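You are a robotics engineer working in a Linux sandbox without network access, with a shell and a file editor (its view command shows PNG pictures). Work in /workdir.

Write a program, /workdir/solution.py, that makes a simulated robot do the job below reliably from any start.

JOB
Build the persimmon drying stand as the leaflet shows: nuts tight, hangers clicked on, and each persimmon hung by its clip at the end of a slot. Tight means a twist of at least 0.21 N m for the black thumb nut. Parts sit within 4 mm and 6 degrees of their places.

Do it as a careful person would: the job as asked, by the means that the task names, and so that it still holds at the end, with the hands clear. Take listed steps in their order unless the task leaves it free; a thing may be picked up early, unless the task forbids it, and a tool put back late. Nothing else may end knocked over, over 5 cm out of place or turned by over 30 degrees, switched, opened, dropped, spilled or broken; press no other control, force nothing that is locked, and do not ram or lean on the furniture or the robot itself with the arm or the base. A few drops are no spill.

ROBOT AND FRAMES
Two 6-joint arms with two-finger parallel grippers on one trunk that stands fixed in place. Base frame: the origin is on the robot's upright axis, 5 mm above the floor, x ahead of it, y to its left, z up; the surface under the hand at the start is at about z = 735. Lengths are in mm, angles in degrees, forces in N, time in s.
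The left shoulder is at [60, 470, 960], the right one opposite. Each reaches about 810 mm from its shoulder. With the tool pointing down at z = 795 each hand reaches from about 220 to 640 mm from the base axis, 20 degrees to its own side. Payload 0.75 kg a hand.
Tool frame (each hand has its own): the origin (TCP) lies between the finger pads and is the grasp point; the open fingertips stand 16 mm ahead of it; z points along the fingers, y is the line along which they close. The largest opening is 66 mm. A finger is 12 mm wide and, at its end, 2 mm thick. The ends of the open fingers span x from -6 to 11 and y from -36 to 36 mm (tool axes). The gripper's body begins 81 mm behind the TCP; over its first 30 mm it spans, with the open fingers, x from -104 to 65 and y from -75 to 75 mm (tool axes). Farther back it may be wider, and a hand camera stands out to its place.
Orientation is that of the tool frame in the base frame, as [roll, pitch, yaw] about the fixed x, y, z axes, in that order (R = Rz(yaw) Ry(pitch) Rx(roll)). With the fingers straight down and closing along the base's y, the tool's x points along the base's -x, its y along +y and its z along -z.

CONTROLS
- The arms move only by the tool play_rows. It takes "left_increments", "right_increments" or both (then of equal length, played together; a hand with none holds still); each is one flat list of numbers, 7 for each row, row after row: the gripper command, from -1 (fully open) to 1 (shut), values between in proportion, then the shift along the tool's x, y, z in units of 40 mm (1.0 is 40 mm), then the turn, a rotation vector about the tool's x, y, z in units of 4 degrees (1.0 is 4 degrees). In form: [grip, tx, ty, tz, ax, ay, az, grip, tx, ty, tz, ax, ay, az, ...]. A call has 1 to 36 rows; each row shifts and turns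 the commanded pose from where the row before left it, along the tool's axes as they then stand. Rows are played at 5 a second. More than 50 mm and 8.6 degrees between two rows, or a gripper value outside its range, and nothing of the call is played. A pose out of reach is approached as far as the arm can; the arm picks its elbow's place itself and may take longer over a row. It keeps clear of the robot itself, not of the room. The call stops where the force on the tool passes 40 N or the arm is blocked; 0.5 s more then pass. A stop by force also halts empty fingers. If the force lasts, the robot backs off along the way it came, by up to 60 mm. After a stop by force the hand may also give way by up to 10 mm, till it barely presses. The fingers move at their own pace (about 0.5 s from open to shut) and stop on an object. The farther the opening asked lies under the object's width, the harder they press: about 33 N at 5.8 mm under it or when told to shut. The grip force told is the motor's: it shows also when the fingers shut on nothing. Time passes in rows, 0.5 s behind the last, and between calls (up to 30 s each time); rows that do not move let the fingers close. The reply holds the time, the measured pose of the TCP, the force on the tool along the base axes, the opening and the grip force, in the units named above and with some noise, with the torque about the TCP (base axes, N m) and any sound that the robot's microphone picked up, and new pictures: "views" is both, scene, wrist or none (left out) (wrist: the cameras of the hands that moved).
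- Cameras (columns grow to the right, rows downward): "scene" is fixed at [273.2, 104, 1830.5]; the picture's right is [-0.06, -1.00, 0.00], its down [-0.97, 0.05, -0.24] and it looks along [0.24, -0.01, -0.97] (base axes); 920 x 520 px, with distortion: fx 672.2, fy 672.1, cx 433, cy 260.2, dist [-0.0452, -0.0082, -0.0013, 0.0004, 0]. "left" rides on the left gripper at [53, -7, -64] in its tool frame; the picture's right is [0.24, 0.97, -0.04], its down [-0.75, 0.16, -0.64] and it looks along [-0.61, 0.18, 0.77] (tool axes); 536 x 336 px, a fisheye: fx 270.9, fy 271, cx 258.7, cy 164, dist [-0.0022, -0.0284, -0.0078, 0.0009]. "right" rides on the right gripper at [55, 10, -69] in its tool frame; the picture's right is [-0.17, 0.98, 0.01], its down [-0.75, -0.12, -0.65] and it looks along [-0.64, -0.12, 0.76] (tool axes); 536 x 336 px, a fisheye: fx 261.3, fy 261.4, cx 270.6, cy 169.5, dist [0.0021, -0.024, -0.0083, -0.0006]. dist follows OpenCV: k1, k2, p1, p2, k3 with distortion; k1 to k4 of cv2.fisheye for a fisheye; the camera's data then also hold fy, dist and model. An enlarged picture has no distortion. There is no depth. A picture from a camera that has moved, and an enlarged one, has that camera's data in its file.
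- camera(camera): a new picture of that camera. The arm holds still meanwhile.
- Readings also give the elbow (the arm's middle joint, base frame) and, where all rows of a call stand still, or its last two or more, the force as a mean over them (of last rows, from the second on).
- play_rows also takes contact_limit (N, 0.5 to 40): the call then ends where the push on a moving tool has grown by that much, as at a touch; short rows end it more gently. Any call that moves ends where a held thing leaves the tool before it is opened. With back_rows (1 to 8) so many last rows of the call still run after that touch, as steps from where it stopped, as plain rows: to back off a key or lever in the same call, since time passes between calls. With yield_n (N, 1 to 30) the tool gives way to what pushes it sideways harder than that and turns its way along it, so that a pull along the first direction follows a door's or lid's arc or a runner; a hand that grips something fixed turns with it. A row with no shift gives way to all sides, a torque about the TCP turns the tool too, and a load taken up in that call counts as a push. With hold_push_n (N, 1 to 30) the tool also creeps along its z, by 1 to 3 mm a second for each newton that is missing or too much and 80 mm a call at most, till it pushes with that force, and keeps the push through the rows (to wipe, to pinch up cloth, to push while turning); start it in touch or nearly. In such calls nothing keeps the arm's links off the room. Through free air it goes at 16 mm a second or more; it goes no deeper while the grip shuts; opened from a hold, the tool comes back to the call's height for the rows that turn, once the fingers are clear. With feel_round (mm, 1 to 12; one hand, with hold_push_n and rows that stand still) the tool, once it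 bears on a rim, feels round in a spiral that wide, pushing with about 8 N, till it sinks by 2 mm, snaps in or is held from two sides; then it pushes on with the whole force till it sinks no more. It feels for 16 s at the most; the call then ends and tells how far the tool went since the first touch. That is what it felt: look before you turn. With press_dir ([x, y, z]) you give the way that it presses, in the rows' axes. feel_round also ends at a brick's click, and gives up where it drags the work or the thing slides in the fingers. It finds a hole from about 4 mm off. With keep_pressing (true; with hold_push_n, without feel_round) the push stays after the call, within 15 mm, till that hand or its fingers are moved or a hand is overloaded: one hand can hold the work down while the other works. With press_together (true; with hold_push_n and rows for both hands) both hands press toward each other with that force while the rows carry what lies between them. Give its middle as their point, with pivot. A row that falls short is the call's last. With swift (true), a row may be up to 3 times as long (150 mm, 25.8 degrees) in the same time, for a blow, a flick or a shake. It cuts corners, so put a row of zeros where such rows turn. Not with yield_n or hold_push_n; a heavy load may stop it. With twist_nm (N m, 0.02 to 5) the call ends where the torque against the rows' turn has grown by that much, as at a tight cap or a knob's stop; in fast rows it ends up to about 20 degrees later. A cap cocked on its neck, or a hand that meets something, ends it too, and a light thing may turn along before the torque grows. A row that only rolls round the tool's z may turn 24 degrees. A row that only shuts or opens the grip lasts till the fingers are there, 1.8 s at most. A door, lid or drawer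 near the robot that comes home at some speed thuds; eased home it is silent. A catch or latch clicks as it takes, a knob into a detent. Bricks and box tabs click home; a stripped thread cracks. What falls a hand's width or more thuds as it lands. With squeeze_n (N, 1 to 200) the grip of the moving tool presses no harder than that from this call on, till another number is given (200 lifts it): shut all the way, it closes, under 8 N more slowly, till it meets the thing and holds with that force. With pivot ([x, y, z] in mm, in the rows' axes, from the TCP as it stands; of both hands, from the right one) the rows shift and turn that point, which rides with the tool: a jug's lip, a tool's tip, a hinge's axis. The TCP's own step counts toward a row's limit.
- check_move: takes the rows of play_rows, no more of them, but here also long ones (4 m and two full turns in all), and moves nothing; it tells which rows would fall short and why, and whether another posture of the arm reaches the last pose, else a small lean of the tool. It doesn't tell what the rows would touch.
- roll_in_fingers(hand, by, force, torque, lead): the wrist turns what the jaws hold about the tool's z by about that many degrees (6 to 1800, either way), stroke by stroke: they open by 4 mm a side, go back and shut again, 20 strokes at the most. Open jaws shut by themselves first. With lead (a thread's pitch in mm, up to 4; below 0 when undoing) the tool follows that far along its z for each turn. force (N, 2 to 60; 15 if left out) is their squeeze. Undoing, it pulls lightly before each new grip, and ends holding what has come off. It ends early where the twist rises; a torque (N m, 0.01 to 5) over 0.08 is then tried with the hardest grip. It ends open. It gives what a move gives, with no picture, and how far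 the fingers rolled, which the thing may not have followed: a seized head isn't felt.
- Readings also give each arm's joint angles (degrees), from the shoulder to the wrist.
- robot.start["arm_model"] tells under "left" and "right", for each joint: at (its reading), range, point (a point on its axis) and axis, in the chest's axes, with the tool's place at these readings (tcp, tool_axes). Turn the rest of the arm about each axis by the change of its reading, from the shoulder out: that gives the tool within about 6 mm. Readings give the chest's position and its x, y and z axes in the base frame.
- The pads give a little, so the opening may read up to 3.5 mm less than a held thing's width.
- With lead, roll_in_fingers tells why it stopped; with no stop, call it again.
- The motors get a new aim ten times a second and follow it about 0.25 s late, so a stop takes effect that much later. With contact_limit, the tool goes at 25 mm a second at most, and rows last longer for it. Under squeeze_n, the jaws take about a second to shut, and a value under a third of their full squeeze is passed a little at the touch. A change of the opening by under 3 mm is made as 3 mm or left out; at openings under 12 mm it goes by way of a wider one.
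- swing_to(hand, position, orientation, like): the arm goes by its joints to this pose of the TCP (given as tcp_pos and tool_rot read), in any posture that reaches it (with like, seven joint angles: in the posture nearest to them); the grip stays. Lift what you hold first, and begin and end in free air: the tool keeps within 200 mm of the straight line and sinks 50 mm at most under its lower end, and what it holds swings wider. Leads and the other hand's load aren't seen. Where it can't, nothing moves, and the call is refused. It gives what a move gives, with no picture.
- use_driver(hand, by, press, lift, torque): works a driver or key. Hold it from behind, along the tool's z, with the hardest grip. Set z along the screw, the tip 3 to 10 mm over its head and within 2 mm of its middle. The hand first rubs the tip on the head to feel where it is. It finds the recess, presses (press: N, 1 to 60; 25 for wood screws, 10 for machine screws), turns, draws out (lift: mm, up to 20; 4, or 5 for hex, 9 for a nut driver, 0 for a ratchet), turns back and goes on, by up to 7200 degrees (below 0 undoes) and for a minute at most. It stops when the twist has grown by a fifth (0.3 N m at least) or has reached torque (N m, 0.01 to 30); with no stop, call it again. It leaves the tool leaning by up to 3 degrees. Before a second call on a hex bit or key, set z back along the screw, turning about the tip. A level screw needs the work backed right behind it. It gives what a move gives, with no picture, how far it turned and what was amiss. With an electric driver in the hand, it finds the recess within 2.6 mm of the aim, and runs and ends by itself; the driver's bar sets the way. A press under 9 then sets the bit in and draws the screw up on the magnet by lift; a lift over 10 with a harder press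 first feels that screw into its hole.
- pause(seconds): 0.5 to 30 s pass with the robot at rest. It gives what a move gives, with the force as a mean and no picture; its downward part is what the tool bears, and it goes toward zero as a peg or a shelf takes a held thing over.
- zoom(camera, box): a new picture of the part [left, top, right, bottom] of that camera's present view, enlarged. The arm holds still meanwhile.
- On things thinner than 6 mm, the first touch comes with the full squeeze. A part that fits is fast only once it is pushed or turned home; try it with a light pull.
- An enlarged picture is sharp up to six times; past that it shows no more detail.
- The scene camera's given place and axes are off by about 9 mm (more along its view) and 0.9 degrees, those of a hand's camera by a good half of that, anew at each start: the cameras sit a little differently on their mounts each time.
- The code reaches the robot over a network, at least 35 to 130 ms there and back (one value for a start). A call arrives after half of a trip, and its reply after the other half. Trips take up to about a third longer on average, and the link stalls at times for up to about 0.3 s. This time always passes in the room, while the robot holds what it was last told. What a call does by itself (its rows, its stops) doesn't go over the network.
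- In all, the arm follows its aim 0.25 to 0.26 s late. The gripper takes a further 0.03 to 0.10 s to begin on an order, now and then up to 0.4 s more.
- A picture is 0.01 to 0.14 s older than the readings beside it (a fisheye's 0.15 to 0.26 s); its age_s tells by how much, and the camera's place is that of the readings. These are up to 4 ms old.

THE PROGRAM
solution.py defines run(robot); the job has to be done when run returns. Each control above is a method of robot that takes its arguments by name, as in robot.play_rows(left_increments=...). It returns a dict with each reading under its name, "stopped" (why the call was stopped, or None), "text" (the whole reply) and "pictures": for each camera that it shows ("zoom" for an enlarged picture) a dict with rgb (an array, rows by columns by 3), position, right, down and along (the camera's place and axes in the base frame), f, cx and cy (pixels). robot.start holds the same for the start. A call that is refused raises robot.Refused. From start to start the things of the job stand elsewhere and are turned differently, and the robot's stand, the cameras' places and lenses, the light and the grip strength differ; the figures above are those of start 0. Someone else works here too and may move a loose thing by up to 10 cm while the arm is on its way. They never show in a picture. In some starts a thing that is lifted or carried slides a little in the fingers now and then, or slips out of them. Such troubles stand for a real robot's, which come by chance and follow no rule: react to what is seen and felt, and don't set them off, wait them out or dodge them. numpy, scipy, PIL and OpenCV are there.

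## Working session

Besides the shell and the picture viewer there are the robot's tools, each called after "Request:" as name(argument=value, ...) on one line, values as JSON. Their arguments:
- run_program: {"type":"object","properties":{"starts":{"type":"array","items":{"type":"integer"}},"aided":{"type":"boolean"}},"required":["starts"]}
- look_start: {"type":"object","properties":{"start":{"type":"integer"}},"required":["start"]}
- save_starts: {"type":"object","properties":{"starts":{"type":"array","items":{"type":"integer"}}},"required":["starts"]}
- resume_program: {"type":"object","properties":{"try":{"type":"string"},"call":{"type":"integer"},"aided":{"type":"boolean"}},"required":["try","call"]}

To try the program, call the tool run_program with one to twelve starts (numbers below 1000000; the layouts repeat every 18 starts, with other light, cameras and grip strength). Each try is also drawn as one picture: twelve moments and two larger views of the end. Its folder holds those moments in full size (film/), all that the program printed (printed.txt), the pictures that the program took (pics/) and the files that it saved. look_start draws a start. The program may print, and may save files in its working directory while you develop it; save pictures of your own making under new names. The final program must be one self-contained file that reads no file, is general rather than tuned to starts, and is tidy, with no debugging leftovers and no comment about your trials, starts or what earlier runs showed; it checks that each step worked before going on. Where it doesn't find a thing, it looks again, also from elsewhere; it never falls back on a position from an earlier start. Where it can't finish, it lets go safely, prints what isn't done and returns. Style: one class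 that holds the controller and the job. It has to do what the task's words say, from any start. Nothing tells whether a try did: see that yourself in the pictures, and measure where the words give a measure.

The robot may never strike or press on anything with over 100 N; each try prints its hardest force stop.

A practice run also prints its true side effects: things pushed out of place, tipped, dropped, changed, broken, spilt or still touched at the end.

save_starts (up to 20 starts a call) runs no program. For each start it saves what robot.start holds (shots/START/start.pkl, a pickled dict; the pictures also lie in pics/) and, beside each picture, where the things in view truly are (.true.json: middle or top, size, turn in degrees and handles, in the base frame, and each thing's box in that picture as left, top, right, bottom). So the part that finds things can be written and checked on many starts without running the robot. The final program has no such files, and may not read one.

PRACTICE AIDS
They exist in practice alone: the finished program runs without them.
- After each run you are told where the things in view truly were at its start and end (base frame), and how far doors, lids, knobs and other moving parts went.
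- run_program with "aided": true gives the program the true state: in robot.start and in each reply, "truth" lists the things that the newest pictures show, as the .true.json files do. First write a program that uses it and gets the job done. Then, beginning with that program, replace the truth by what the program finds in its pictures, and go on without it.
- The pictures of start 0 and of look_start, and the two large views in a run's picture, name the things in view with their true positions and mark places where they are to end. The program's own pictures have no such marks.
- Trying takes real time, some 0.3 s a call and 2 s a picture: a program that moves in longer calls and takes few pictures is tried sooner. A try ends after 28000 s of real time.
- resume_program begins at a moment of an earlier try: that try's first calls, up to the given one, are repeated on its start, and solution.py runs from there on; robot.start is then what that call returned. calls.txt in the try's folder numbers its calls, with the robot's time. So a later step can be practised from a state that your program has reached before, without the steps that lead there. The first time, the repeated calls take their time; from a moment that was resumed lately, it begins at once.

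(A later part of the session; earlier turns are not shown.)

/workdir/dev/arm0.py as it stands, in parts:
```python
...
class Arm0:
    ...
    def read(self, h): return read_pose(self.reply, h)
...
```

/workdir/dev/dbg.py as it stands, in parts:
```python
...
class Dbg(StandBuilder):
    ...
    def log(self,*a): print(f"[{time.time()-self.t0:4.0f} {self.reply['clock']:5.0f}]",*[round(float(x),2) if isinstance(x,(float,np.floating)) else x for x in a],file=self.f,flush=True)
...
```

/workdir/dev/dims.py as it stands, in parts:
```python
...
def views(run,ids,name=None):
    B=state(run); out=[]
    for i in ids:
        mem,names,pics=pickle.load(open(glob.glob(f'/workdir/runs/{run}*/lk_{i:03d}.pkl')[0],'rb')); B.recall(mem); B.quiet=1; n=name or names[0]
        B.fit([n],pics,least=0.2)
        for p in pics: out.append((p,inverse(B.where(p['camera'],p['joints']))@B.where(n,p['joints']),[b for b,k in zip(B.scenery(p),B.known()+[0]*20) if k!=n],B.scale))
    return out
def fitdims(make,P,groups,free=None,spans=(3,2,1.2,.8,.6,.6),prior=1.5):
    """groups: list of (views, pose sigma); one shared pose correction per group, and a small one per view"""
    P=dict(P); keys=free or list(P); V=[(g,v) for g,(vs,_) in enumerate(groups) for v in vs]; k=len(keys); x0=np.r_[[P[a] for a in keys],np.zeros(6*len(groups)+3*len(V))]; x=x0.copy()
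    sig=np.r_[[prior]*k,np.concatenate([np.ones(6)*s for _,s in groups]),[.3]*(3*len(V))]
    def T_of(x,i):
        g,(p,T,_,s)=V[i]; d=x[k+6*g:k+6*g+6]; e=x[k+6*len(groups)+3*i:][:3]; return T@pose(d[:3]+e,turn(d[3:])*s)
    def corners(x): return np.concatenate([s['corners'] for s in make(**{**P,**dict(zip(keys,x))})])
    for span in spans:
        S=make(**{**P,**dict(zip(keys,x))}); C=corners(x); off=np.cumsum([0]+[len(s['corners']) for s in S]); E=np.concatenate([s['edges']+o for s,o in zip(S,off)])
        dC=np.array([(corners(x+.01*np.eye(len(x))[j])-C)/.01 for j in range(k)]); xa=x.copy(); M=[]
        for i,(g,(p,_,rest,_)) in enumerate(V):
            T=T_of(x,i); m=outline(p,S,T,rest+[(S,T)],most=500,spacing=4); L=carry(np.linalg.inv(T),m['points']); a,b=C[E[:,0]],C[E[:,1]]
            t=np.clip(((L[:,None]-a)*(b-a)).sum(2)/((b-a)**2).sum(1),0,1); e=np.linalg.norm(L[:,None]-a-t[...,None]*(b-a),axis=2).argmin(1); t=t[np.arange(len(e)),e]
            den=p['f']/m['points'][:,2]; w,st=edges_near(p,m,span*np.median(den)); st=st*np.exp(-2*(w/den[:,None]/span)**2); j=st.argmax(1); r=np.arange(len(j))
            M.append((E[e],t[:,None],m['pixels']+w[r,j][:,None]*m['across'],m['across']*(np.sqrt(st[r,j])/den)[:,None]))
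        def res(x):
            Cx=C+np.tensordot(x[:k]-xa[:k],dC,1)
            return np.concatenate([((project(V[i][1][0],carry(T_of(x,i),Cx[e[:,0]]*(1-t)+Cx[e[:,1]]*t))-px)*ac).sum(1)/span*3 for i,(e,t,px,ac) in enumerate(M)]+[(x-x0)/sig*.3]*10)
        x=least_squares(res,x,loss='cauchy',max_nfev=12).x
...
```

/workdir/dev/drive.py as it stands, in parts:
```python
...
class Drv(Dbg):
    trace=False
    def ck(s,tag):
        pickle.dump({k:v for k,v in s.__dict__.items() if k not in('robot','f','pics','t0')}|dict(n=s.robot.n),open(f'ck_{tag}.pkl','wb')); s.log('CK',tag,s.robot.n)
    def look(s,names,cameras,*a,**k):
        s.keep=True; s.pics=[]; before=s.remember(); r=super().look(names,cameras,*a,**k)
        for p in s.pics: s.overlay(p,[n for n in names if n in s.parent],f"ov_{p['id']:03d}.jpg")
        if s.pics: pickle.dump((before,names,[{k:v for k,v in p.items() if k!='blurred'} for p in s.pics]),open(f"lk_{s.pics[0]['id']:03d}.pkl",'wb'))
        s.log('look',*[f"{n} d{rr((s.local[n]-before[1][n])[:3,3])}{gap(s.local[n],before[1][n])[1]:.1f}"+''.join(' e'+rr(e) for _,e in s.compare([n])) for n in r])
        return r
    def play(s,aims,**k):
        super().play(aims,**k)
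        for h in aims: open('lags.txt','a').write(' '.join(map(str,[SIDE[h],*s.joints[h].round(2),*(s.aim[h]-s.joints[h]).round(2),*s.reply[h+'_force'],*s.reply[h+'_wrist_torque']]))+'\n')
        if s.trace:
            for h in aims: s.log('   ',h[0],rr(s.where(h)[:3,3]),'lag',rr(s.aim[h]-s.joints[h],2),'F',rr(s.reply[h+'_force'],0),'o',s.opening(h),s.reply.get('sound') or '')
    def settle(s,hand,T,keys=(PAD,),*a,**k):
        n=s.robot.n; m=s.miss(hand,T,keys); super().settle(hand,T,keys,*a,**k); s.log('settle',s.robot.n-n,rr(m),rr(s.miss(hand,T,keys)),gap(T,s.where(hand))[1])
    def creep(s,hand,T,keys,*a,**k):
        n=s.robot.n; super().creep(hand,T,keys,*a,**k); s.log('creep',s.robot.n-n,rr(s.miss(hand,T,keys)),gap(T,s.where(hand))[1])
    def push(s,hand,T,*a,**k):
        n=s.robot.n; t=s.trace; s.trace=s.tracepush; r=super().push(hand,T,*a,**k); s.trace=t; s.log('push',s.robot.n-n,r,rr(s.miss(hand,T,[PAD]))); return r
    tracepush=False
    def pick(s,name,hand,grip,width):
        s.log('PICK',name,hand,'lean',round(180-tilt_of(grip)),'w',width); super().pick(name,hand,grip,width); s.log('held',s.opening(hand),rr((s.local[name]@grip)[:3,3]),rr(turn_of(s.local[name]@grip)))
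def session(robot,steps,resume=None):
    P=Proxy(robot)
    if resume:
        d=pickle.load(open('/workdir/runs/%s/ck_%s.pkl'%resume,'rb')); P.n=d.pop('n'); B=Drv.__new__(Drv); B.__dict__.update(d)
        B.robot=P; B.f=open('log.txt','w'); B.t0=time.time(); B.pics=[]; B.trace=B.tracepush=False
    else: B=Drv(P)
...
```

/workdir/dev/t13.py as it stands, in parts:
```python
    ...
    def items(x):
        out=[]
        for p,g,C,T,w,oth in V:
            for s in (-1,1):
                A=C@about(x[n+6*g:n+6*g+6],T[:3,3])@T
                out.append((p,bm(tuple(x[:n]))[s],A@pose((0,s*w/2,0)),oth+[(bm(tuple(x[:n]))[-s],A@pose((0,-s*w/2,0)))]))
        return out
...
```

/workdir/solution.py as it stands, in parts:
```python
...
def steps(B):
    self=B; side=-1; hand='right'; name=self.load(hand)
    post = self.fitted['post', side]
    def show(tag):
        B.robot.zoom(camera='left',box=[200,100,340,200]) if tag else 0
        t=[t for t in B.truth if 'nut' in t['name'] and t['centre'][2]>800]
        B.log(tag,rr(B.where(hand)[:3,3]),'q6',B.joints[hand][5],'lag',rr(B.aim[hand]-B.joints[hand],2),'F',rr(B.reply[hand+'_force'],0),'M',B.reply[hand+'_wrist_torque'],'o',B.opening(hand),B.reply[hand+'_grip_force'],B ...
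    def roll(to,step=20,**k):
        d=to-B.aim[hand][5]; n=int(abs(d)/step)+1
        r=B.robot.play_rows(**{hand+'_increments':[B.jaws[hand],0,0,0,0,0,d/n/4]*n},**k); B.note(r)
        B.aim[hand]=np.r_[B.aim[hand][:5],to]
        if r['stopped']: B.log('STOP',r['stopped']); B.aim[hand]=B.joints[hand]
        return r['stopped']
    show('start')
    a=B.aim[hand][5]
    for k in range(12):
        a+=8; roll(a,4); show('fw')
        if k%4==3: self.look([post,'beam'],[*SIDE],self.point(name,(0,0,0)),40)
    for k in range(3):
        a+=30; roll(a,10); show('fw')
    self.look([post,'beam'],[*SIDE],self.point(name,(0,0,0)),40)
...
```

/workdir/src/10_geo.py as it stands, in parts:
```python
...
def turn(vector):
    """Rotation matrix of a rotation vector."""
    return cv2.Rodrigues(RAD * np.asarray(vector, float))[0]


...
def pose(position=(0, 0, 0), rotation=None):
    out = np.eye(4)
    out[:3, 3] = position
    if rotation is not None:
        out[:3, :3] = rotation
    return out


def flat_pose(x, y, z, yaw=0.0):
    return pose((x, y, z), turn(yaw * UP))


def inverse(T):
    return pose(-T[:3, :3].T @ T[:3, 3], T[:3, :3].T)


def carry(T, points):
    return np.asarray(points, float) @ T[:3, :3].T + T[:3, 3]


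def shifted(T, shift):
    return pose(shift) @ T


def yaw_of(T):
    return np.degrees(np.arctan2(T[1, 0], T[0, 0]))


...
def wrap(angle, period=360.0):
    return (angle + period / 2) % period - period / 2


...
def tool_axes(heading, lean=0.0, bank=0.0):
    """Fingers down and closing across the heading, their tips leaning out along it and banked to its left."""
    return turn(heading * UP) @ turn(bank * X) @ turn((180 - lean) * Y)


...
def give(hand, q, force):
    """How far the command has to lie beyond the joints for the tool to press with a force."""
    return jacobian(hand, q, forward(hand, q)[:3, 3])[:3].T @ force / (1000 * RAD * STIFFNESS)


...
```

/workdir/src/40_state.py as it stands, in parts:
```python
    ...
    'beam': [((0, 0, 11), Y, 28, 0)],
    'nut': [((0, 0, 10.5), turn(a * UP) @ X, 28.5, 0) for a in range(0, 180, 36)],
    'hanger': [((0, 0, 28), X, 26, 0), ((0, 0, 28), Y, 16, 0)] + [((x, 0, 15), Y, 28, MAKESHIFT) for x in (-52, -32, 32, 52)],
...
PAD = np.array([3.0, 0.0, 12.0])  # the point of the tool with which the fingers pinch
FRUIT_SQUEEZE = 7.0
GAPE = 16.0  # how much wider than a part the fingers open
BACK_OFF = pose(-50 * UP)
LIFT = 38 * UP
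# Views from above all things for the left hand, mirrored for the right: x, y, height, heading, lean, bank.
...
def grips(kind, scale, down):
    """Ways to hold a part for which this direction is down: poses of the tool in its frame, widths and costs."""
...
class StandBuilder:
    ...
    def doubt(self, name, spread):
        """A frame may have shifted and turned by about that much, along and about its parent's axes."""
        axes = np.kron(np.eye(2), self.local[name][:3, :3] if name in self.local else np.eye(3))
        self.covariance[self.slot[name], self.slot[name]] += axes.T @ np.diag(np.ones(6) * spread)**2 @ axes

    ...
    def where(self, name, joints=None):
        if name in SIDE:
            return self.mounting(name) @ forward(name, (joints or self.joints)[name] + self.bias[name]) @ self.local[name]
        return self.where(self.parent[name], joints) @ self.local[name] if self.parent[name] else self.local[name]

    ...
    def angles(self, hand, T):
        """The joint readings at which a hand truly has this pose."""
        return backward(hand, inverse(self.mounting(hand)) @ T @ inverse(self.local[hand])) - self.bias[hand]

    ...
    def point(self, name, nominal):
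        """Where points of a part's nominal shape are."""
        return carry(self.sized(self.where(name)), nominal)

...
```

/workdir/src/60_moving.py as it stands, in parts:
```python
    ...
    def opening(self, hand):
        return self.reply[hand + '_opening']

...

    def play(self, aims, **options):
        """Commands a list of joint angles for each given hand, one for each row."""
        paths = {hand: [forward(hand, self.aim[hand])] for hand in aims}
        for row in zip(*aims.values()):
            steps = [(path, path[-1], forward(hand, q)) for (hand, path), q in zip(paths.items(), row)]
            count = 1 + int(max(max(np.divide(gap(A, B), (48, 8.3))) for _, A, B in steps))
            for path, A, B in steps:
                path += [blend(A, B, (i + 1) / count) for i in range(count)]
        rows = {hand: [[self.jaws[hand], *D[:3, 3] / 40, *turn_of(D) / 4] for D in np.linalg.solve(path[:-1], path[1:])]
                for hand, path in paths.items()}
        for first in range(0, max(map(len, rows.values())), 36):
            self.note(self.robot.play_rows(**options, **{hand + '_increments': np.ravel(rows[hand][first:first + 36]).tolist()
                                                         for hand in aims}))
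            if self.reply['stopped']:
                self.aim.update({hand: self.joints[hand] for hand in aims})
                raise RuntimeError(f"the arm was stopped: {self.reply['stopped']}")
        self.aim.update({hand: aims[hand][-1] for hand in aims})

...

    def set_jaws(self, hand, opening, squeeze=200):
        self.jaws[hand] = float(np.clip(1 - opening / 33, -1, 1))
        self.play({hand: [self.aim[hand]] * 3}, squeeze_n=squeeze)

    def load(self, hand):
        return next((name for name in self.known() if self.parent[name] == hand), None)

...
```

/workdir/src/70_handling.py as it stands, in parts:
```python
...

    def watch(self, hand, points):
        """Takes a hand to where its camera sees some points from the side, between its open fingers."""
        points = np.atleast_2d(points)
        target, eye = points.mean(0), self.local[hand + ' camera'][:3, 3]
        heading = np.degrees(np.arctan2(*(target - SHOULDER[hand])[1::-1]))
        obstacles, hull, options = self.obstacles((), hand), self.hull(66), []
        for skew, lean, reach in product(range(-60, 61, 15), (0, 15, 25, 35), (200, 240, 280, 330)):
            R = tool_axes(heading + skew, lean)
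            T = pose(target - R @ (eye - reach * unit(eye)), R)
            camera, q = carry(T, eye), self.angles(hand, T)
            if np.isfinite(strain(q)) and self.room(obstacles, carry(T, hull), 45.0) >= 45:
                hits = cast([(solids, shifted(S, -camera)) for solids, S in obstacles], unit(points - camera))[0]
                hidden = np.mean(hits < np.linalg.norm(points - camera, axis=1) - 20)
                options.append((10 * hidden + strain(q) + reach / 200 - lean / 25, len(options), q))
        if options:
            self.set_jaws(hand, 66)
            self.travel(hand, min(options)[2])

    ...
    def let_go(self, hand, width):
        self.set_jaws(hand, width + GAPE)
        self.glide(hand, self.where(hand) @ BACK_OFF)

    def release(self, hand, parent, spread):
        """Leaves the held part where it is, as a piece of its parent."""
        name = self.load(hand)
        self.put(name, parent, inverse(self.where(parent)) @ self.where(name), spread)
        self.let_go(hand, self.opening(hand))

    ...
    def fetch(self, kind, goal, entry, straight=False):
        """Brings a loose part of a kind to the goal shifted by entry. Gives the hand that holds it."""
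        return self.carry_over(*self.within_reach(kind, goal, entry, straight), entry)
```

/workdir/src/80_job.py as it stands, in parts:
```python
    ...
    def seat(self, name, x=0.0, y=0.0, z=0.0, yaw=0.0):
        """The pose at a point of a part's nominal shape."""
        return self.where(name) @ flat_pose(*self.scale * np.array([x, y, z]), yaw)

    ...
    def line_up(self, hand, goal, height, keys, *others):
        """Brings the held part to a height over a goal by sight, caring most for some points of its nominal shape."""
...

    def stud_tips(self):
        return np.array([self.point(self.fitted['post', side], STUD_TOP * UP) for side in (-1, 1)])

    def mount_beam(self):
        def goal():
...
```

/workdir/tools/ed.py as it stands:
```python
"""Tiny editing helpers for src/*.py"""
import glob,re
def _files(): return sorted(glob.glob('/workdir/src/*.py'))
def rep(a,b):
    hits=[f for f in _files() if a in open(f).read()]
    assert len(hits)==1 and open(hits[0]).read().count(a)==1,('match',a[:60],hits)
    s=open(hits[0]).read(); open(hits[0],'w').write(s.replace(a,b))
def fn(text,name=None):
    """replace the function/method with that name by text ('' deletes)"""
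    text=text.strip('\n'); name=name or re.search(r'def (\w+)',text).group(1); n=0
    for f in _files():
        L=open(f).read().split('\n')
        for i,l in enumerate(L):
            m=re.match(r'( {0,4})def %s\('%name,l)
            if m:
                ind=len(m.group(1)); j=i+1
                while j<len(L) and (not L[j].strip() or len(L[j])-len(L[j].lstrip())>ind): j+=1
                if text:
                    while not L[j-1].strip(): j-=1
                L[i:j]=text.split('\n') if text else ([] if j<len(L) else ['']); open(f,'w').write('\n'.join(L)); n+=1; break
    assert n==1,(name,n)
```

View /workdir/tmp/a.jpg

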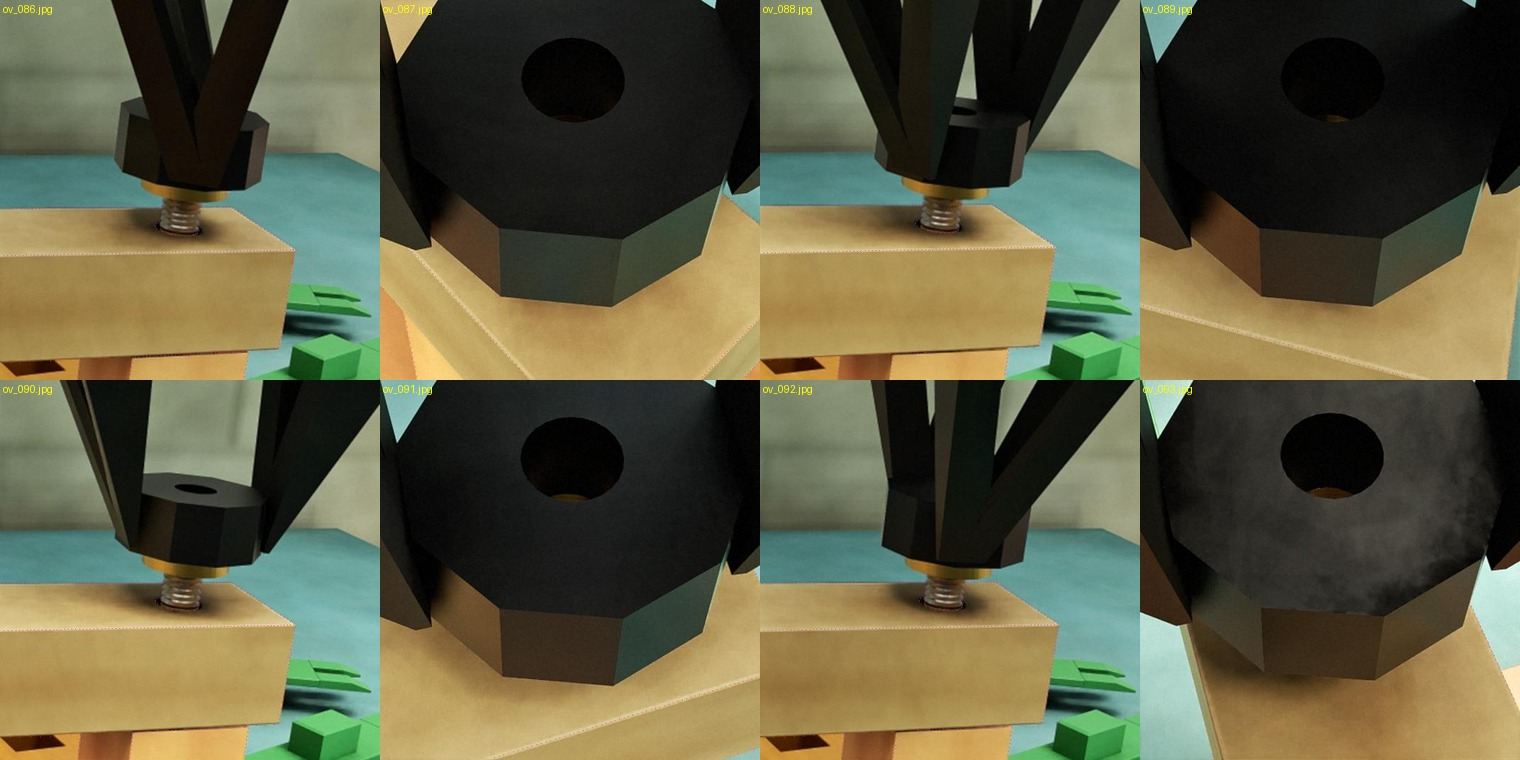

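```bash
cd /workdir; python3 - <<'EOF'
s=open('solution.py').read()
i=s.index("    show('start')")
s=s[:i]+'''    B.quiet=1
    for k in range(8):
        B.set_jaws(hand,44); show('')
        roll(-160,23)
        B.play({hand:[B.aim[hand]]})
        if k==0: self.put(name,post,flat_pose(0,0,self.scale*(POST_TOP+BEAM_TOP)+8,0),1.0)
        self.doubt(name,[0.1,0.1,1.5,0.2,0.2,12]); self.doubt('sole',ON_TABLE)
        self.look([name,post,'beam'],[*SIDE],self.point(name,(0,0,0)),30)
        h=self.local[name][2,3]-self.scale*(POST_TOP+BEAM_TOP)
        c=carry(self.where(name),(10.5*self.scale+PAD[2]-0.6)*UP)
        off=wrap(yaw_of(self.where(name))-yaw_of(self.where(hand))-90,36)
        T=pose(c,tool_axes(yaw_of(self.where(hand))+180+off-36*(off>4)))
        B.log('h',h,'off',off)
        self.settle(hand,T,[PAD*UP],0.8)
        B.ck(f's{k}')
        B.set_jaws(hand,0,200); show('grip')
        a=B.aim[hand][5]
        while a<150:
            a=min(a+(330 if h>4 else 30),164); roll(a,15 if h>4 else 10); show('turn' if a>150 else '')
            if abs(B.reply[hand+'_wrist_torque'][2])>0.15 or B.aim[hand][5]-B.joints[hand][5]>1.3: show('hard'); return
def run(robot): session(robot,steps,('026_start0','end'))
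'''
open('solution.py','w').write(s)
EOF
```

```text
(no output)
```

Request:
resume_program(try="026_start0", call=395, aided=true)

```text
start 0: the program ran to its end; ended at 792 s after 112 calls; force stops 0; side effects: ps nut is still touched; picture: runs/027_start0/film.png
truly, at the start (base frame, mm): drying stand sole middle [538.0, 56.0, 749.0], turned -84.0 degrees; notched beam middle [398.0, 50.0, 747.0], turned -79.0 degrees; stand post middle [573.0, -191.0, 823.0], turned 97.0 degrees; stand post middle [639.0, -182.0, 823.0], turned -85.0 degrees; peeled persimmon middle [311.0, 169.0, 775.0], turned -62.0 degrees; peeled persimmon middle [465.0, 280.0, 775.0], turned -94.0 degrees; peeled persimmon middle [555.0, 303.0, 775.0], turned -99.0 degrees; peeled persimmon middle [331.0, 339.0, 775.0], turned -117.0 degrees; peeled persimmon middle [441.0, 408.0, 775.0], turned -70.0 degrees; peeled persimmon middle [609.0, 424.0, 775.0], turned -100.0 degrees; black thumb nut middle [454.0, -174.0, 744.0], turned -118.0 degrees; black thumb nut middle [499.0, -218.0, 744.0], turned -41.0 degrees; green fruit hanger middle [366.0, -255.0, 753.0], turned 0.0 degrees; green fruit hanger middle [557.0, -324.0, 753.0], turned 21.0 degrees; green fruit hanger middle [666.0, -331.0, 753.0], turned -20.0 degrees
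truly, at the end (base frame, mm): drying stand sole middle [354.0, 9.0, 749.0], turned -91.0 degrees; notched beam middle [355.0, 9.0, 885.0], turned -91.0 degrees; stand post middle [352.0, -133.0, 824.0], turned -92.0 degrees; stand post middle [357.0, 151.0, 824.0], turned -1.0 degrees; peeled persimmon middle [265.0, 250.0, 775.0], turned -106.0 degrees; peeled persimmon middle [465.0, 280.0, 775.0], turned -94.0 degrees; peeled persimmon middle [555.0, 303.0, 775.0], turned -99.0 degrees; peeled persimmon middle [331.0, 339.0, 775.0], turned -117.0 degrees; peeled persimmon middle [441.0, 408.0, 775.0], turned -70.0 degrees; peeled persimmon middle [609.0, 424.0, 775.0], turned -100.0 degrees; black thumb nut middle [490.0, 77.0, 744.0], turned 169.0 degrees; black thumb nut middle [352.0, -133.0, 905.0], turned 87.0 degrees; green fruit hanger middle [369.0, -299.0, 753.0], turned 0.0 degrees; green fruit hanger middle [557.0, -324.0, 753.0], turned 21.0 degrees; green fruit hanger middle [666.0, -331.0, 753.0], turned -20.0 degrees; post block middle [605.0, -187.0, 749.0], turned -83.0 degrees
```

```bash
cd /workdir; cut -c1-200 runs/027_start0/log.txt
```

```text
[   1   652]  [355.0 -133.7 927.5] q6 151.24 lag [0.05 -0.12 -0.50 0.11 0.12 -0.06] F [1 0 3] M [-0.16, 0.17, 0.0] o 44.3 0.0 
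[   5   656] look nut 2 d[-0.0 0.0 0.8]3.0 e[2.4 -1.4 0.1 -0.5 0.0] post 2 d[0.0 0.0 0.0]0.0 e[2.4 -1.4 1.3 0.5 0.0] beam d[-0.0 0.0 -0.0]0.0 e[5.0 -1.5 0.3 -0.6 0.1]
[   5   656] h 8.82 off 16.52
[   6   658] settle 2 [-0.9 -0.9 1.2] [0.1 0.3 -0.3] 0.78
[   6   658] CK s0 402
[   8   660] grip [354.6 -134.6 928.6] q6 -141.25 lag [0.24 0.01 -1.16 -0.18 0.52 0.37] F [-7 -9 -1] M [0.27, -0.13, 0.01] o 30.5 32.9  [352.0, -133.0, 914.0] -76.0 0
[  15   665] turn [355.1 -134.0 928.1] q6 163.36 lag [0.11 -0.26 -0.85 0.19 0.30 0.64] F [-5 -8 -0] M [0.21, -0.33, 0.02] o 30.5 33.3  [352.0, -133.0, 913.0] -21.0 0
[  16   666]  [354.9 -133.9 928.1] q6 163.96 lag [0.10 -0.20 -0.94 0.15 0.41 0.04] F [-2 -2 1] M [-0.22, 0.07, 0.03] o 44.3 0.1 
[  19   671] look nut 2 d[-0.0 -0.1 -1.1]14.0 e[2.6 -1.4 1.0 2.5 0.1] post 2 d[0.0 0.0 -0.0]0.0 e[2.6 -1.5 1.3 0.5 0.0] beam d[-0.0 -0.0 -0.0]0.0 e[4.2 -1.6 0.3 -0.6 0.1]
[  19   671] h 7.7 off 2.45
[  20   673] settle 2 [-0.1 -0.6 -1.6] [0.2 -0.0 -0.5] 0.47
[  20   673] CK s1 413
[  22   674] grip [355.3 -133.7 927.8] q6 -162.52 lag [0.18 -0.29 -0.74 -0.11 0.27 0.03] F [-3 -3 1] M [0.27, -0.17, 0.01] o 29.2 33.1  [352.0, -133.0, 912.0] -23.0 0
[  28   680] turn [354.6 -133.2 927.4] q6 163.44 lag [0.04 -0.32 -0.77 0.02 0.27 0.56] F [-2 -3 -1] M [0.09, -0.01, 0.01] o 28.9 32.9  [351.0, -134.0, 912.0] 10.0 0
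[  29   681]  [354.5 -133.1 927.4] q6 163.96 lag [0.02 -0.33 -0.75 0.01 0.25 0.04] F [-0 -1 2] M [-0.22, 0.09, 0.03] o 43.7 0.0 
[  32   686] look nut 2 d[0.0 0.0 -1.2]7.2 e[2.6 -1.7 0.7 0.3 0.1] post 2 d[0.0 0.0 0.0]0.0 e[2.5 -1.8 1.3 -0.5 0.0] beam d[-0.0 0.0 -0.0]0.0 e[5.2 -1.9 0.3 -0.6 0.2]
[  32   686] h 6.47 off -4.95
[  32   687] settle 1 [-0.2 -1.1 -1.6] [0.0 -0.3 0.2] 1.04
[  32   687] CK s2 423
[  35   688] grip [354.8 -134.3 925.5] q6 -155.93 lag [-0.07 -0.36 -0.26 0.09 0.05 0.02] F [3 4 5] M [-0.18, 0.21, -0.05] o 28.4 33.4  [352.0, -133.0, 911.0] 10.0 0
[  42   693] turn [355.3 -134.6 924.6] q6 163.54 lag [0.05 -0.34 -0.46 0.04 0.38 0.46] F [-1 -2 0] M [0.2, -0.21, 0.01] o 28.4 32.7  [353.0, -134.0, 910.0] 50.0 0
[  43   695]  [355.3 -134.6 924.6] q6 163.94 lag [0.05 -0.35 -0.45 0.04 0.36 0.06] F [2 2 1] M [-0.02, 0.11, 0.03] o 44.3 0.1 
[  47   699] look nut 2 d[-0.0 0.0 -1.2]3.7 e[2.6 -1.5 0.5 -0.0 0.1] post 2 d[0.0 0.0 -0.0]0.0 e[2.6 -1.5 1.3 0.4 0.0] beam d[-0.0 0.0 -0.0]0.0 e[5.2 -1.6 0.2 -0.6 0.2]
[  47   699] h 5.28 off -0.54
[  47   701] settle 1 [-0.1 1.2 0.2] [0.6 0.3 0.0] 0.62
[  47   701] CK s3 433
[  49   702] grip [354.2 -134.8 924.5] q6 -159.09 lag [0.17 -0.33 -0.58 0.01 0.12 -0.18] F [-1 -1 2] M [0.04, 0.03, -0.01] o 28.4 32.9  [351.0, -134.0, 910.0] 53.0 0
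[  56   707] turn [353.5 -133.7 924.5] q6 163.25 lag [0.08 -0.33 -0.56 -0.11 0.21 0.75] F [1 4 2] M [-0.1, 0.2, -0.03] o 28.4 32.6  [351.0, -133.0, 910.0] 92.0 1
[  57   709]  [353.5 -133.6 924.4] q6 163.95 lag [0.08 -0.37 -0.53 -0.12 0.18 0.05] F [-2 -1 0] M [0.15, -0.08, -0.01] o 44.3 0.1 
[  60   713] look nut 2 d[-0.2 -0.1 -1.2]6.0 e[2.4 -1.2 0.4 0.0 0.0] post 2 d[0.0 -0.0 0.0]0.0 e[2.2 -1.3 1.3 -0.5 0.1] beam d[-0.0 0.0 -0.0]0.0 e[4.7 -1.5 0.2 -0.5 0.1]
[  60   713] h 4.1 off 4.94
[  62   717] settle 3 [0.3 -0.4 -1.1] [-0.4 -0.3 -0.3] 0.31
[  62   717] CK s4 445
[  64   718] grip [354.8 -133.8 923.6] q6 -128.7 lag [0.14 -0.02 -0.57 0.02 0.43 0.01] F [-1 -2 4] M [0.22, -0.01, -0.02] o 30.5 32.8  [351.0, -133.0, 909.0] 92.0 0
[  70   723] turn [354.1 -133.7 923.0] q6 163.26 lag [0.07 -0.07 -0.61 0.10 0.41 0.74] F [-2 -3 0] M [0.26, -0.21, 0.03] o 30.5 33.2  [351.0, -133.0, 908.0] 160.0 0
[  71   724]  [353.7 -133.4 923.0] q6 163.74 lag [0.05 -0.10 -0.58 -0.00 0.35 0.26] F [-2 -2 1] M [0.13, -0.17, 0.08] o 44.3 0.1 
[  74   729] look nut 2 d[-0.2 0.1 -1.1]4.1 e[2.2 -1.6 0.3 -0.3 0.1] post 2 d[0.0 0.0 0.0]0.0 e[1.8 -1.6 1.3 0.3 0.0] beam d[-0.0 0.0 -0.0]0.0 e[4.6 -1.8 0.2 -0.7 0.1]
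[  74   729] h 3.04 off 0.61
[  74   729] settle 0 [0.4 -0.2 0.6] [0.4 -0.2 0.6] 0.79
[  74   729] CK s5 454
[  76   731] grip [354.0 -134.3 921.7] q6 -160.08 lag [0.12 -0.23 -0.64 0.07 0.31 0.08] F [1 0 0] M [0.03, 0.08, 0.01] o 30.0 32.6  [352.0, -133.0, 908.0] 160.0 0
[  78   732]  [353.6 -134.0 921.7] q6 -130.63 lag [0.06 -0.20 -0.68 0.01 0.36 0.63] F [-3 -2 -0] M [0.26, -0.15, 0.08] o 30.0 33.1 
[  80   734]  [353.5 -133.6 921.7] q6 -100.48 lag [-0.04 -0.21 -0.66 0.11 0.40 0.48] F [-3 -4 0] M [0.39, -0.24, 0.06] o 30.0 33.1 
[  81   735]  [353.9 -133.7 921.6] q6 -70.73 lag [0.04 -0.30 -0.54 -0.02 0.34 0.73] F [-1 -3 -0] M [0.24, -0.12, -0.01] o 30.0 33.1 
[  83   737]  [353.7 -134.2 921.6] q6 -40.5 lag [0.02 -0.30 -0.55 0.07 0.25 0.50] F [-4 -5 1] M [0.31, -0.24, 0.05] o 30.0 33.3 
[  84   738]  [353.4 -134.1 921.3] q6 -10.52 lag [0.03 -0.31 -0.58 0.03 0.31 0.52] F [-2 -4 0] M [0.2, -0.09, 0.09] o 30.0 33.4 
[  86   740]  [353.1 -133.9 921.3] q6 19.76 lag [-0.03 -0.29 -0.62 0.07 0.36 0.24] F [-5 -6 1] M [0.32, -0.19, 0.09] o 30.0 32.9 
[  88   741]  [353.0 -133.8 921.3] q6 49.34 lag [-0.00 -0.27 -0.65 0.01 0.40 0.66] F [-5 -4 -1] M [0.36, -0.13, 0.1] o 30.0 32.9 
[  90   742]  [353.1 -133.5 921.2] q6 79.44 lag [0.00 -0.31 -0.61 0.01 0.43 0.56] F [-2 -2 -0] M [0.32, -0.24, 0.11] o 30.0 32.9 
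[  92   744]  [353.1 -133.6 921.2] q6 109.36 lag [-0.01 -0.31 -0.61 0.08 0.38 0.64] F [-2 -2 -1] M [0.3, -0.24, 0.02] o 30.0 33.4 
[  94   745]  [353.3 -133.8 921.3] q6 139.24 lag [0.06 -0.34 -0.54 -0.00 0.22 0.76] F [-2 -4 -0] M [0.34, -0.3, 0.05] o 30.0 33.3 
[  99   746] turn [353.1 -133.7 921.3] q6 163.48 lag [0.02 -0.36 -0.51 0.02 0.14 0.52] F [-2 -3 0] M [0.17, -0.08, 0.06] o 30.0 32.9  [350.0, -132.0, 907.0] -166.0 1
[ 100   748]  [353.1 -133.8 921.2] q6 163.67 lag [0.03 -0.36 -0.53 0.02 0.16 0.33] F [-2 -4 -1] M [0.22, -0.12, 0.03] o 44.0 0.1 
[ 103   753] look nut 2 d[-0.1 0.0 -1.2]1.1 e[2.3 -1.4 0.1 -0.3 0.2] post 2 d[0.0 -0.0 0.0]0.0 e[1.8 -1.4 1.3 -0.6 0.0] beam d[-0.0 0.0 -0.0]0.0 e[4.4 -1.6 0.2 -0.6 0.1]
[ 103   753] h 1.8 off -0.51
[ 104   754] settle 1 [1.0 -0.5 -0.1] [0.4 0.1 -0.2] 0.7
[ 104   754] CK s6 474
[ 106   755] grip [354.5 -134.8 921.3] q6 -159.72 lag [-0.09 -0.32 -0.54 -0.05 0.12 0.09] F [-2 -0 -1] M [0.13, -0.06, -0.01] o 28.6 33.4  [352.0, -134.0, 907.0] -166.0 0
[ 108   757]  [354.5 -134.5 921.3] q6 -129.95 lag [-0.08 -0.32 -0.54 -0.16 0.18 0.32] F [-2 -1 0] M [0.24, -0.01, 0.02] o 28.6 33.0 
[ 110   759]  [354.8 -134.3 921.2] q6 -100.17 lag [-0.12 -0.32 -0.56 -0.07 0.30 0.54] F [-2 -1 -1] M [0.17, -0.07, 0.02] o 28.6 33.2 
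[ 112   760]  [354.7 -134.6 920.9] q6 -70.29 lag [-0.12 -0.31 -0.64 -0.10 0.35 0.66] F [-2 -2 -0] M [0.28, -0.19, 0.06] o 28.6 32.9 
[ 114   762]  [354.5 -134.6 920.9] q6 -40.43 lag [-0.12 -0.36 -0.55 -0.15 0.24 0.80] F [-3 -3 0] M [0.29, 0.03, 0.06] o 28.6 32.4 
[ 117   763]  [353.9 -135.0 920.8] q6 -10.12 lag [-0.14 -0.29 -0.69 -0.16 0.28 0.49] F [-2 -2 0] M [0.35, 0.06, 0.04] o 28.4 32.7 
[ 119   764]  [353.8 -135.0 920.8] q6 19.62 lag [-0.15 -0.28 -0.71 -0.13 0.30 0.76] F [-4 -2 1] M [0.38, -0.09, 0.05] o 28.4 32.3 
[ 121   766]  [353.6 -135.0 920.8] q6 50.31 lag [-0.14 -0.28 -0.70 -0.16 0.29 0.06] F [-3 0 0] M [0.28, 0.04, 0.05] o 28.4 32.6 
[ 123   767]  [353.8 -135.0 920.8] q6 79.78 lag [-0.16 -0.28 -0.71 -0.05 0.31 0.60] F [-2 -2 -0] M [0.26, -0.01, 0.04] o 28.4 31.9 
[ 125   769]  [353.8 -134.8 920.8] q6 109.69 lag [-0.17 -0.26 -0.74 0.00 0.38 0.68] F [-3 -1 0] M [0.19, -0.05, 0.08] o 28.4 32.1 
[ 127   770]  [353.8 -134.8 920.8] q6 140.01 lag [-0.13 -0.32 -0.64 -0.09 0.20 0.37] F [-5 -6 -0] M [0.32, 0.06, 0.02] o 28.4 32.2 
[ 130   772] turn [353.5 -134.7 920.8] q6 163.56 lag [-0.12 -0.28 -0.71 -0.18 0.25 0.44] F [-5 -5 0] M [0.31, 0.03, 0.05] o 28.4 31.9  [351.0, -133.0, 906.0] -131.0 0
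[ 131   773]  [354.2 -135.0 920.8] q6 163.66 lag [-0.08 -0.36 -0.58 -0.06 0.13 0.34] F [-5 -5 -1] M [0.19, -0.12, 0.0] o 44.3 0.1 
[ 135   777] look nut 2 d[-0.1 0.1 -1.1]1.4 e[2.2 -1.4 0.9 0.2 0.2] post 2 d[0.0 0.0 0.0]0.0 e[1.6 -1.3 1.3 0.3 0.0] beam d[-0.0 0.0 -0.0]0.0 e[4.2 -1.6 0.2 -0.6 0.1]
[ 135   777] h 0.65 off -1.91
[ 137   783] settle 6 [-0.3 1.0 -0.8] [-0.0 0.1 0.4] 0.38
[ 137   783] CK s7 499
[ 140   784] grip [354.4 -134.5 919.6] q6 -157.99 lag [-0.06 -0.28 -0.71 0.04 0.04 0.01] F [-0 0 3] M [-0.27, 0.08, -0.03] o 28.4 33.0  [352.0, -134.0, 905.0] -129.0 0
[ 142   786]  [354.6 -134.1 919.6] q6 -128.36 lag [-0.08 -0.27 -0.73 0.03 0.16 0.38] F [-2 -1 1] M [-0.04, 0.17, 0.05] o 28.4 32.7 
[ 144   787]  [354.7 -134.2 919.5] q6 -98.72 lag [-0.05 -0.32 -0.68 -0.05 0.10 0.74] F [-1 -2 0] M [-0.02, 0.18, 0.02] o 28.4 32.7 
[ 146   789]  [354.9 -134.3 919.5] q6 -68.52 lag [-0.05 -0.27 -0.75 -0.01 0.21 0.54] F [-0 1 0] M [-0.12, 0.19, 0.05] o 28.4 32.9 
[ 148   790]  [354.7 -134.5 919.5] q6 -38.5 lag [-0.08 -0.28 -0.74 0.03 0.18 0.51] F [-2 -2 0] M [-0.03, 0.18, 0.07] o 28.4 33.3 
[ 151   792]  [354.5 -134.4 919.5] q6 -10.23 lag [-0.13 -0.28 -0.73 0.07 0.19 2.25] F [-4 -5 0] M [0.11, -0.13, 0.51] o 28.4 32.7 
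[ 151   792] hard [354.5 -134.4 919.5] q6 -10.23 lag [-0.13 -0.28 -0.73 0.07 0.19 2.25] F [-4 -5 0] M [0.11, -0.13, 0.51] o 28.4 32.7  [352.0, -133.0, 905.0] 87.0 0
[ 151   792] CK end 507
```

```bash
cd /workdir; python3 - <<'EOF'
s=open('solution.py').read()
i=s.index("    B.quiet=1")
s=s[:i]+'''    B.quiet=1
    B.set_jaws(hand,0,200)
    roll(-45,12); a=-45; out=[]
    for k in range(34):
        a+=3; roll(a,3); r=B.reply
        out.append(f"{B.joints[hand][5]:.1f}/{a-B.joints[hand][5]:.2f}/{r[hand+'_wrist_torque'][2]}/{B.opening(hand)}{r.get('sound') or ''}")
        if k%6==5: B.log(*out); out=[]; show('x')
def run(robot): session(robot,steps,('027_start0','s7'))
'''
open('solution.py','w').write(s)
EOF
```

```text
(no output)
```

Request:
resume_program(try="027_start0", call=499, aided=true)

```text
start 0: the program ran to its end; ended at 822 s after 41 calls; force stops 0; side effects: ps nut is still touched; picture: runs/028_start0/film.png
truly, at the start (base frame, mm): drying stand sole middle [538.0, 56.0, 749.0], turned -84.0 degrees; notched beam middle [398.0, 50.0, 747.0], turned -79.0 degrees; stand post middle [573.0, -191.0, 823.0], turned 97.0 degrees; stand post middle [639.0, -182.0, 823.0], turned -85.0 degrees; peeled persimmon middle [311.0, 169.0, 775.0], turned -62.0 degrees; peeled persimmon middle [465.0, 280.0, 775.0], turned -94.0 degrees; peeled persimmon middle [555.0, 303.0, 775.0], turned -99.0 degrees; peeled persimmon middle [331.0, 339.0, 775.0], turned -117.0 degrees; peeled persimmon middle [441.0, 408.0, 775.0], turned -70.0 degrees; peeled persimmon middle [609.0, 424.0, 775.0], turned -100.0 degrees; black thumb nut middle [454.0, -174.0, 744.0], turned -118.0 degrees; black thumb nut middle [499.0, -218.0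, 744.0], turned -41.0 degrees; green fruit hanger middle [366.0, -255.0, 753.0], turned 0.0 degrees; green fruit hanger middle [557.0, -324.0, 753.0], turned 21.0 degrees; green fruit hanger middle [666.0, -331.0, 753.0], turned -20.0 degrees
truly, at the end (base frame, mm): drying stand sole middle [362.0, 10.0, 749.0], turned -87.0 degrees; notched beam middle [363.0, 10.0, 885.0], turned -86.0 degrees; stand post middle [370.0, -132.0, 824.0], turned -88.0 degrees; stand post middle [355.0, 152.0, 823.0], turned 3.0 degrees; peeled persimmon middle [265.0, 250.0, 775.0], turned -106.0 degrees; peeled persimmon middle [465.0, 280.0, 775.0], turned -94.0 degrees; peeled persimmon middle [555.0, 303.0, 775.0], turned -99.0 degrees; peeled persimmon middle [331.0, 339.0, 775.0], turned -117.0 degrees; peeled persimmon middle [441.0, 408.0, 775.0], turned -70.0 degrees; peeled persimmon middle [609.0, 424.0, 775.0], turned -100.0 degrees; black thumb nut middle [490.0, 77.0, 744.0], turned 169.0 degrees; black thumb nut middle [372.0, -132.0, 905.0], turned 83.0 degrees; green fruit hanger middle [369.0, -299.0, 753.0], turned 0.0 degrees; green fruit hanger middle [557.0, -324.0, 753.0], turned 21.0 degrees; green fruit hanger middle [666.0, -331.0, 753.0], turned -20.0 degrees; post block middle [605.0, -187.0, 749.0], turned -83.0 degrees
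```

```bash
cd /workdir; cut -c1-250 runs/028_start0/log.txt
```

```text
[  17   793] -42.6/0.60/0.02/28.4 -39.7/0.67/0.05/28.4 -36.5/0.51/0.03/28.4 -33.4/0.37/0.06/28.4 -30.6/0.64/0.09/28.4 -28.0/1.00/0.14/28.4
[  18   793] x [354.9 -134.7 919.0] q6 -28.0 lag [-0.01 -0.37 -0.69 -0.06 0.12 1.00] F [0 0 1] M [-0.13, 0.28, 0.14] o 28.4 32.8  [352.0, -133.0, 905.0] 102.0 0
[  28   799] -25.1/1.09/0.18/28.4 -22.3/1.27/0.27/28.4 -19.3/1.26/0.25/28.1 -17.0/2.01/0.36/28.1 -13.9/1.86/0.35/28.1 -11.0/2.03/0.49/28.1
[  29   799] x [354.8 -134.6 918.8] q6 -11.03 lag [-0.05 -0.39 -0.70 -0.00 0.18 2.03] F [-3 -4 1] M [0.13, -0.12, 0.49] o 28.1 32.6  [352.0, -133.0, 905.0] 88.0 0
[  39   806] -8.5/2.50/0.54/28.4 -5.7/2.74/0.6/28.4 -2.7/2.69/0.68/28.4 0.1/2.90/0.65/28.6 3.3/2.65/0.63/28.9 6.8/2.18/0.59/29.2
[  40   806] x [354.4 -135.9 918.8] q6 6.82 lag [-0.10 -0.35 -0.77 0.31 -0.07 2.18] F [-5 -7 4] M [0.31, 0.09, 0.59] o 29.2 33.2  [352.0, -133.0, 905.0] 80.0 0
[  50   812] 9.8/2.19/0.57/29.4 12.6/2.43/0.53/29.7 16.1/1.94/0.37/29.7 19.1/1.87/0.33/29.4 23.6/0.39/0.07/28.6 26.2/0.79/0.18/28.1
[  51   812] x [354.8 -137.1 918.8] q6 26.21 lag [0.09 -0.34 -0.78 0.21 -0.22 0.79] F [-1 -2 9] M [-0.02, 0.18, 0.18] o 28.1 31.5  [358.0, -133.0, 905.0] 80.0 2
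[  63   818] 28.8/1.19/0.19/27.8 31.4/1.59/0.28/27.5 34.3/1.74/0.44/27.3 37.2/1.75/0.44/27.3 40.1/1.89/0.39/27.0 43.4/1.65/0.3/26.7
[  63   818] x [353.5 -136.2 918.9] q6 43.35 lag [-0.01 -0.35 -0.75 -0.01 -0.28 1.65] F [-0 0 8] M [-0.15, 0.24, 0.3] o 26.7 27.6  [361.0, -133.0, 905.0] 80.0 3
[  65   819] STOP stopped in row 2 (right hand): the held thing left the tool; the commanded pose is now the measured one
[  70   822] CK end 540
```

```bash
cd /workdir; python3 - <<'EOF'
import sys; sys.path.insert(0,'tools')
from ed import *
rep('''    def play(self, aims, **options):
        """Commands a list of joint angles for each given hand, one for each row."""''','''    def play(self, aims, swiftest=8.3, **options):
        """Commands a list of joint angles for each given hand, one for each row."""''')
rep("(48, 8.3))","(48, swiftest))")
rep('''    def set_jaws(self''','''    def roll(self, hand, angle, pace=15.0):
        """Turns the wrist alone. Gives the twist with which the tool then bears on what it holds."""
        aims = self.aim[hand] + np.outer(np.linspace(0, angle, int(abs(angle) / pace) + 2)[1:], np.eye(6)[5])
        self.sense[hand][5] = angle > 0
        self.play({hand: aims}, swiftest=24)
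        return self.reply[hand + '_wrist_torque'][2]

    def set_jaws(self''')
rep("((0, 0, 10.5), turn(a * UP) @ X, 28.5, 0)","((0, 0, 8.5), turn(a * UP) @ X, 28.5, 0)")
rep("def watch(self, hand, points):","def watch(self, hand, points, berth=45.0):")
rep("carry(T, hull), 45.0) >= 45:","carry(T, hull), berth) >= berth:")
rep('''FRUIT_SQUEEZE = 7.0
''','''FRUIT_SQUEEZE = 7.0
STROKE, LEAD = 324.0, 1.3  # the wrist's turn from grip to grip, and a nut's way for each full turn
TIGHT = 0.37  # N m as read, with the wrist's friction and a margin in it
''')
s=open('src/80_job.py').read().rstrip('\n').replace("name\n\n\n    def stud_tips","name\n\n    def stud_tips")
s+='''

    def nut_height(self, side, name):
        """Looks how far a nut stands over the beam."""
        post = self.fitted['post', side]
        self.doubt(name, [0.2, 0.2, 1, 0.3, 0.3, 3])
        self.doubt('sole', ON_TABLE)
        if name not in self.look([name, post, 'beam'], SIDE, self.point(name, (0, 0, 0)), 30):
            raise RuntimeError(f'the {name} is not on its stud')
        return (inverse(self.seat('beam', z=BEAM_TOP)) @ self.where(name))[2, 3]

    def start_nut(self, side):
        def goal():
            return self.seat(post, z=POST_TOP + BEAM_TOP)

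        depth, post = self.scale * (STUD - BEAM_TOP), self.fitted['post', side]
        hand = self.fetch('nut', goal(), (depth + 20) * UP, straight=True)
        name = self.load(hand)
        self.roll(hand, -36 * ((self.joints[hand][5] + STROKE / 2) // 36))
        self.watch(OTHER[hand], self.point(post, STUD_TOP * UP), 85.0)
        T = self.line_up(hand, goal, depth + 1.5, [(0, 0, 0)], post, 'beam')
        self.push(hand, shifted(T, (depth - 3) * UP), 3)
        self.play({hand: [self.aim[hand] + give(hand, self.joints[hand], -4 * UP)]})
        before = self.nut_height(side, name)
        self.roll(hand, STROKE / 2 - self.joints[hand][5], 8.0)
        if before - self.nut_height(side, name) < 0.4:
            raise RuntimeError(f'the {name} has not caught the thread')
        self.put(name, post, inverse(self.where(post)) @ self.where(name), 0.5)
        self.fitted['nut', side] = name

    def tighten_nut(self, side):
        name, hand = self.fitted['nut', side], 'left' if side > 0 else 'right'
        tools = [tool for tool, _, _ in grips('nut', round(self.scale, 3), (0, 0, -1)) if tool[2, 2] < -0.999]
        for _ in range(12):
            self.set_jaws(hand, 45)
            T = min((self.where(name) @ tool for tool in tools), key=lambda T: (self.angles(hand, T)[5] + 166) % 360)
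            self.roll(hand, self.angles(hand, T)[5] - self.joints[hand][5], 23.0)
            self.roll(hand, 0)
            grip = inverse(self.where(name)) @ T
            free = 360 / LEAD * (self.nut_height(side, name) - 1.5)
            self.settle(hand, self.where(name) @ grip, [(0, -15, PAD[2]), (0, 15, PAD[2])], 0.9)
            self.set_jaws(hand, 0)
            held = inverse(self.where(hand)) @ self.where(name)
            twist = self.roll(hand, np.clip(free, 0, STROKE / 2 - self.joints[hand][5]))
            while twist < TIGHT and self.joints[hand][5] < STROKE / 2 - 8:
                twist = self.roll(hand, np.clip((TIGHT + 0.05 - twist) / 0.03, 2, 12))
                if twist > TIGHT:
                    twist = np.mean([twist] + [self.roll(hand, 0) for _ in range(3)])
            self.local[name] = self.local[name] @ flat_pose(0, 0, 0, yaw_of(inverse(self.where(name)) @ self.where(hand) @ held))
            if twist >= TIGHT:
                self.let_go(hand, self.opening(hand))
                if self.nut_height(side, name) > 1.5:
                    raise RuntimeError(f'the {name} has jammed')
                self.fitted['twist', side] = name
                return
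        raise RuntimeError(f'the {name} does not get tight')

    def click_hanger(self, notch):
        def goal():
            return self.seat('beam', notch * PITCH, 0, NOTCH_FLOOR - PLATE_LOW, 90)

        depth = self.scale * (PLATE_LOW + BEAM_TOP - NOTCH_FLOOR)
        hand = self.fetch('hanger', goal(), (depth + 20) * UP)
        name = self.load(hand)
        self.watch(OTHER[hand], carry(goal(), PLATE_LOW * UP))
        T = self.line_up(hand, goal, depth, [(0, -14, 0), (0, 14, 0)], 'beam')
        self.push(hand, T, 27, wiggle=2.0, least=27)
        self.release(hand, 'beam', 1.5)
        self.doubt('sole', ON_TABLE)
        self.look([name, 'beam'], SIDE)
        self.fitted['hanger', notch] = name

'''
open('src/80_job.py','w').write(s)
s=open('dev/drive.py').read()
s=s.replace('''    tracepush=False
''','''    tracepush=False
    def note(s,r):
        super().note(r)
        x={k:v for k,v in r.items() if k not in('text','truth','pictures','clock') and not k.startswith(('left_','right_','chest')) and v}
        if x: s.log('REPLY',x)
    def nut_height(s,*a):
        q=s.quiet; s.quiet=2; h=super().nut_height(*a); s.quiet=q; print(f'h={h:.2f}',end=' ',file=s.f); return h
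''').replace("        s.log('look',*[","        if s.quiet<2 or len(r)<len(names): s.log('look',*[")
open('dev/drive.py','w').write(s)
EOF
cat > solution.py <<'EOF'
import sys; sys.path.insert(0,'/workdir/dev')
from drive import *
def steps(B):
    for s in (-1,1):
        B.start_nut(s); B.ck(f'nut{s}'); B.tighten_nut(s); B.ck(f'tight{s}')
    B.tracepush=True
    for k in (-1,0,1): B.click_hanger(k); B.ck(f'hanger{k}')
def run(robot): session(robot,steps,('023_start0','beam'))
EOF
python3 -c "import solution"
```

```text
(no output)
```

Request:
resume_program(try="023_start0", call=323, aided=true)

```text
start 0: the program ran to its end; ended at 1184 s after 439 calls; force stops 0; side effects: none; picture: runs/029_start0/film.png
truly, at the start (base frame, mm): drying stand sole middle [538.0, 56.0, 749.0], turned -84.0 degrees; notched beam middle [398.0, 50.0, 747.0], turned -79.0 degrees; stand post middle [573.0, -191.0, 823.0], turned 97.0 degrees; stand post middle [639.0, -182.0, 823.0], turned -85.0 degrees; peeled persimmon middle [311.0, 169.0, 775.0], turned -62.0 degrees; peeled persimmon middle [465.0, 280.0, 775.0], turned -94.0 degrees; peeled persimmon middle [555.0, 303.0, 775.0], turned -99.0 degrees; peeled persimmon middle [331.0, 339.0, 775.0], turned -117.0 degrees; peeled persimmon middle [441.0, 408.0, 775.0], turned -70.0 degrees; peeled persimmon middle [609.0, 424.0, 775.0], turned -100.0 degrees; black thumb nut middle [454.0, -174.0, 744.0], turned -118.0 degrees; black thumb nut middle [499.0, -218.0, 744.0], turned -41.0 degrees; green fruit hanger middle [366.0, -255.0, 753.0], turned 0.0 degrees; green fruit hanger middle [557.0, -324.0, 753.0], turned 21.0 degrees; green fruit hanger middle [666.0, -331.0, 753.0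], turned -20.0 degrees
truly, at the end (base frame, mm): drying stand sole middle [354.0, 9.0, 749.0], turned -91.0 degrees; notched beam middle [354.0, 9.0, 885.0], turned -91.0 degrees; stand post middle [352.0, -133.0, 823.0], turned -92.0 degrees; stand post middle [356.0, 152.0, 823.0], turned -2.0 degrees; peeled persimmon middle [265.0, 250.0, 775.0], turned -106.0 degrees; peeled persimmon middle [465.0, 280.0, 775.0], turned -94.0 degrees; peeled persimmon middle [555.0, 303.0, 775.0], turned -99.0 degrees; peeled persimmon middle [331.0, 339.0, 775.0], turned -117.0 degrees; peeled persimmon middle [441.0, 408.0, 775.0], turned -70.0 degrees; peeled persimmon middle [609.0, 424.0, 775.0], turned -100.0 degrees; black thumb nut middle [355.0, 152.0, 905.0], turned -179.0 degrees; green fruit hanger middle [353.0, -67.0, 893.0], turned -91.0 degrees; green fruit hanger middle [354.0, 9.0, 893.0], turned 89.0 degrees; green fruit hanger middle [355.0, 85.0, 893.0], turned 89.0 degrees; post block middle [605.0, -187.0, 749.0], turned -83.0 degrees
```

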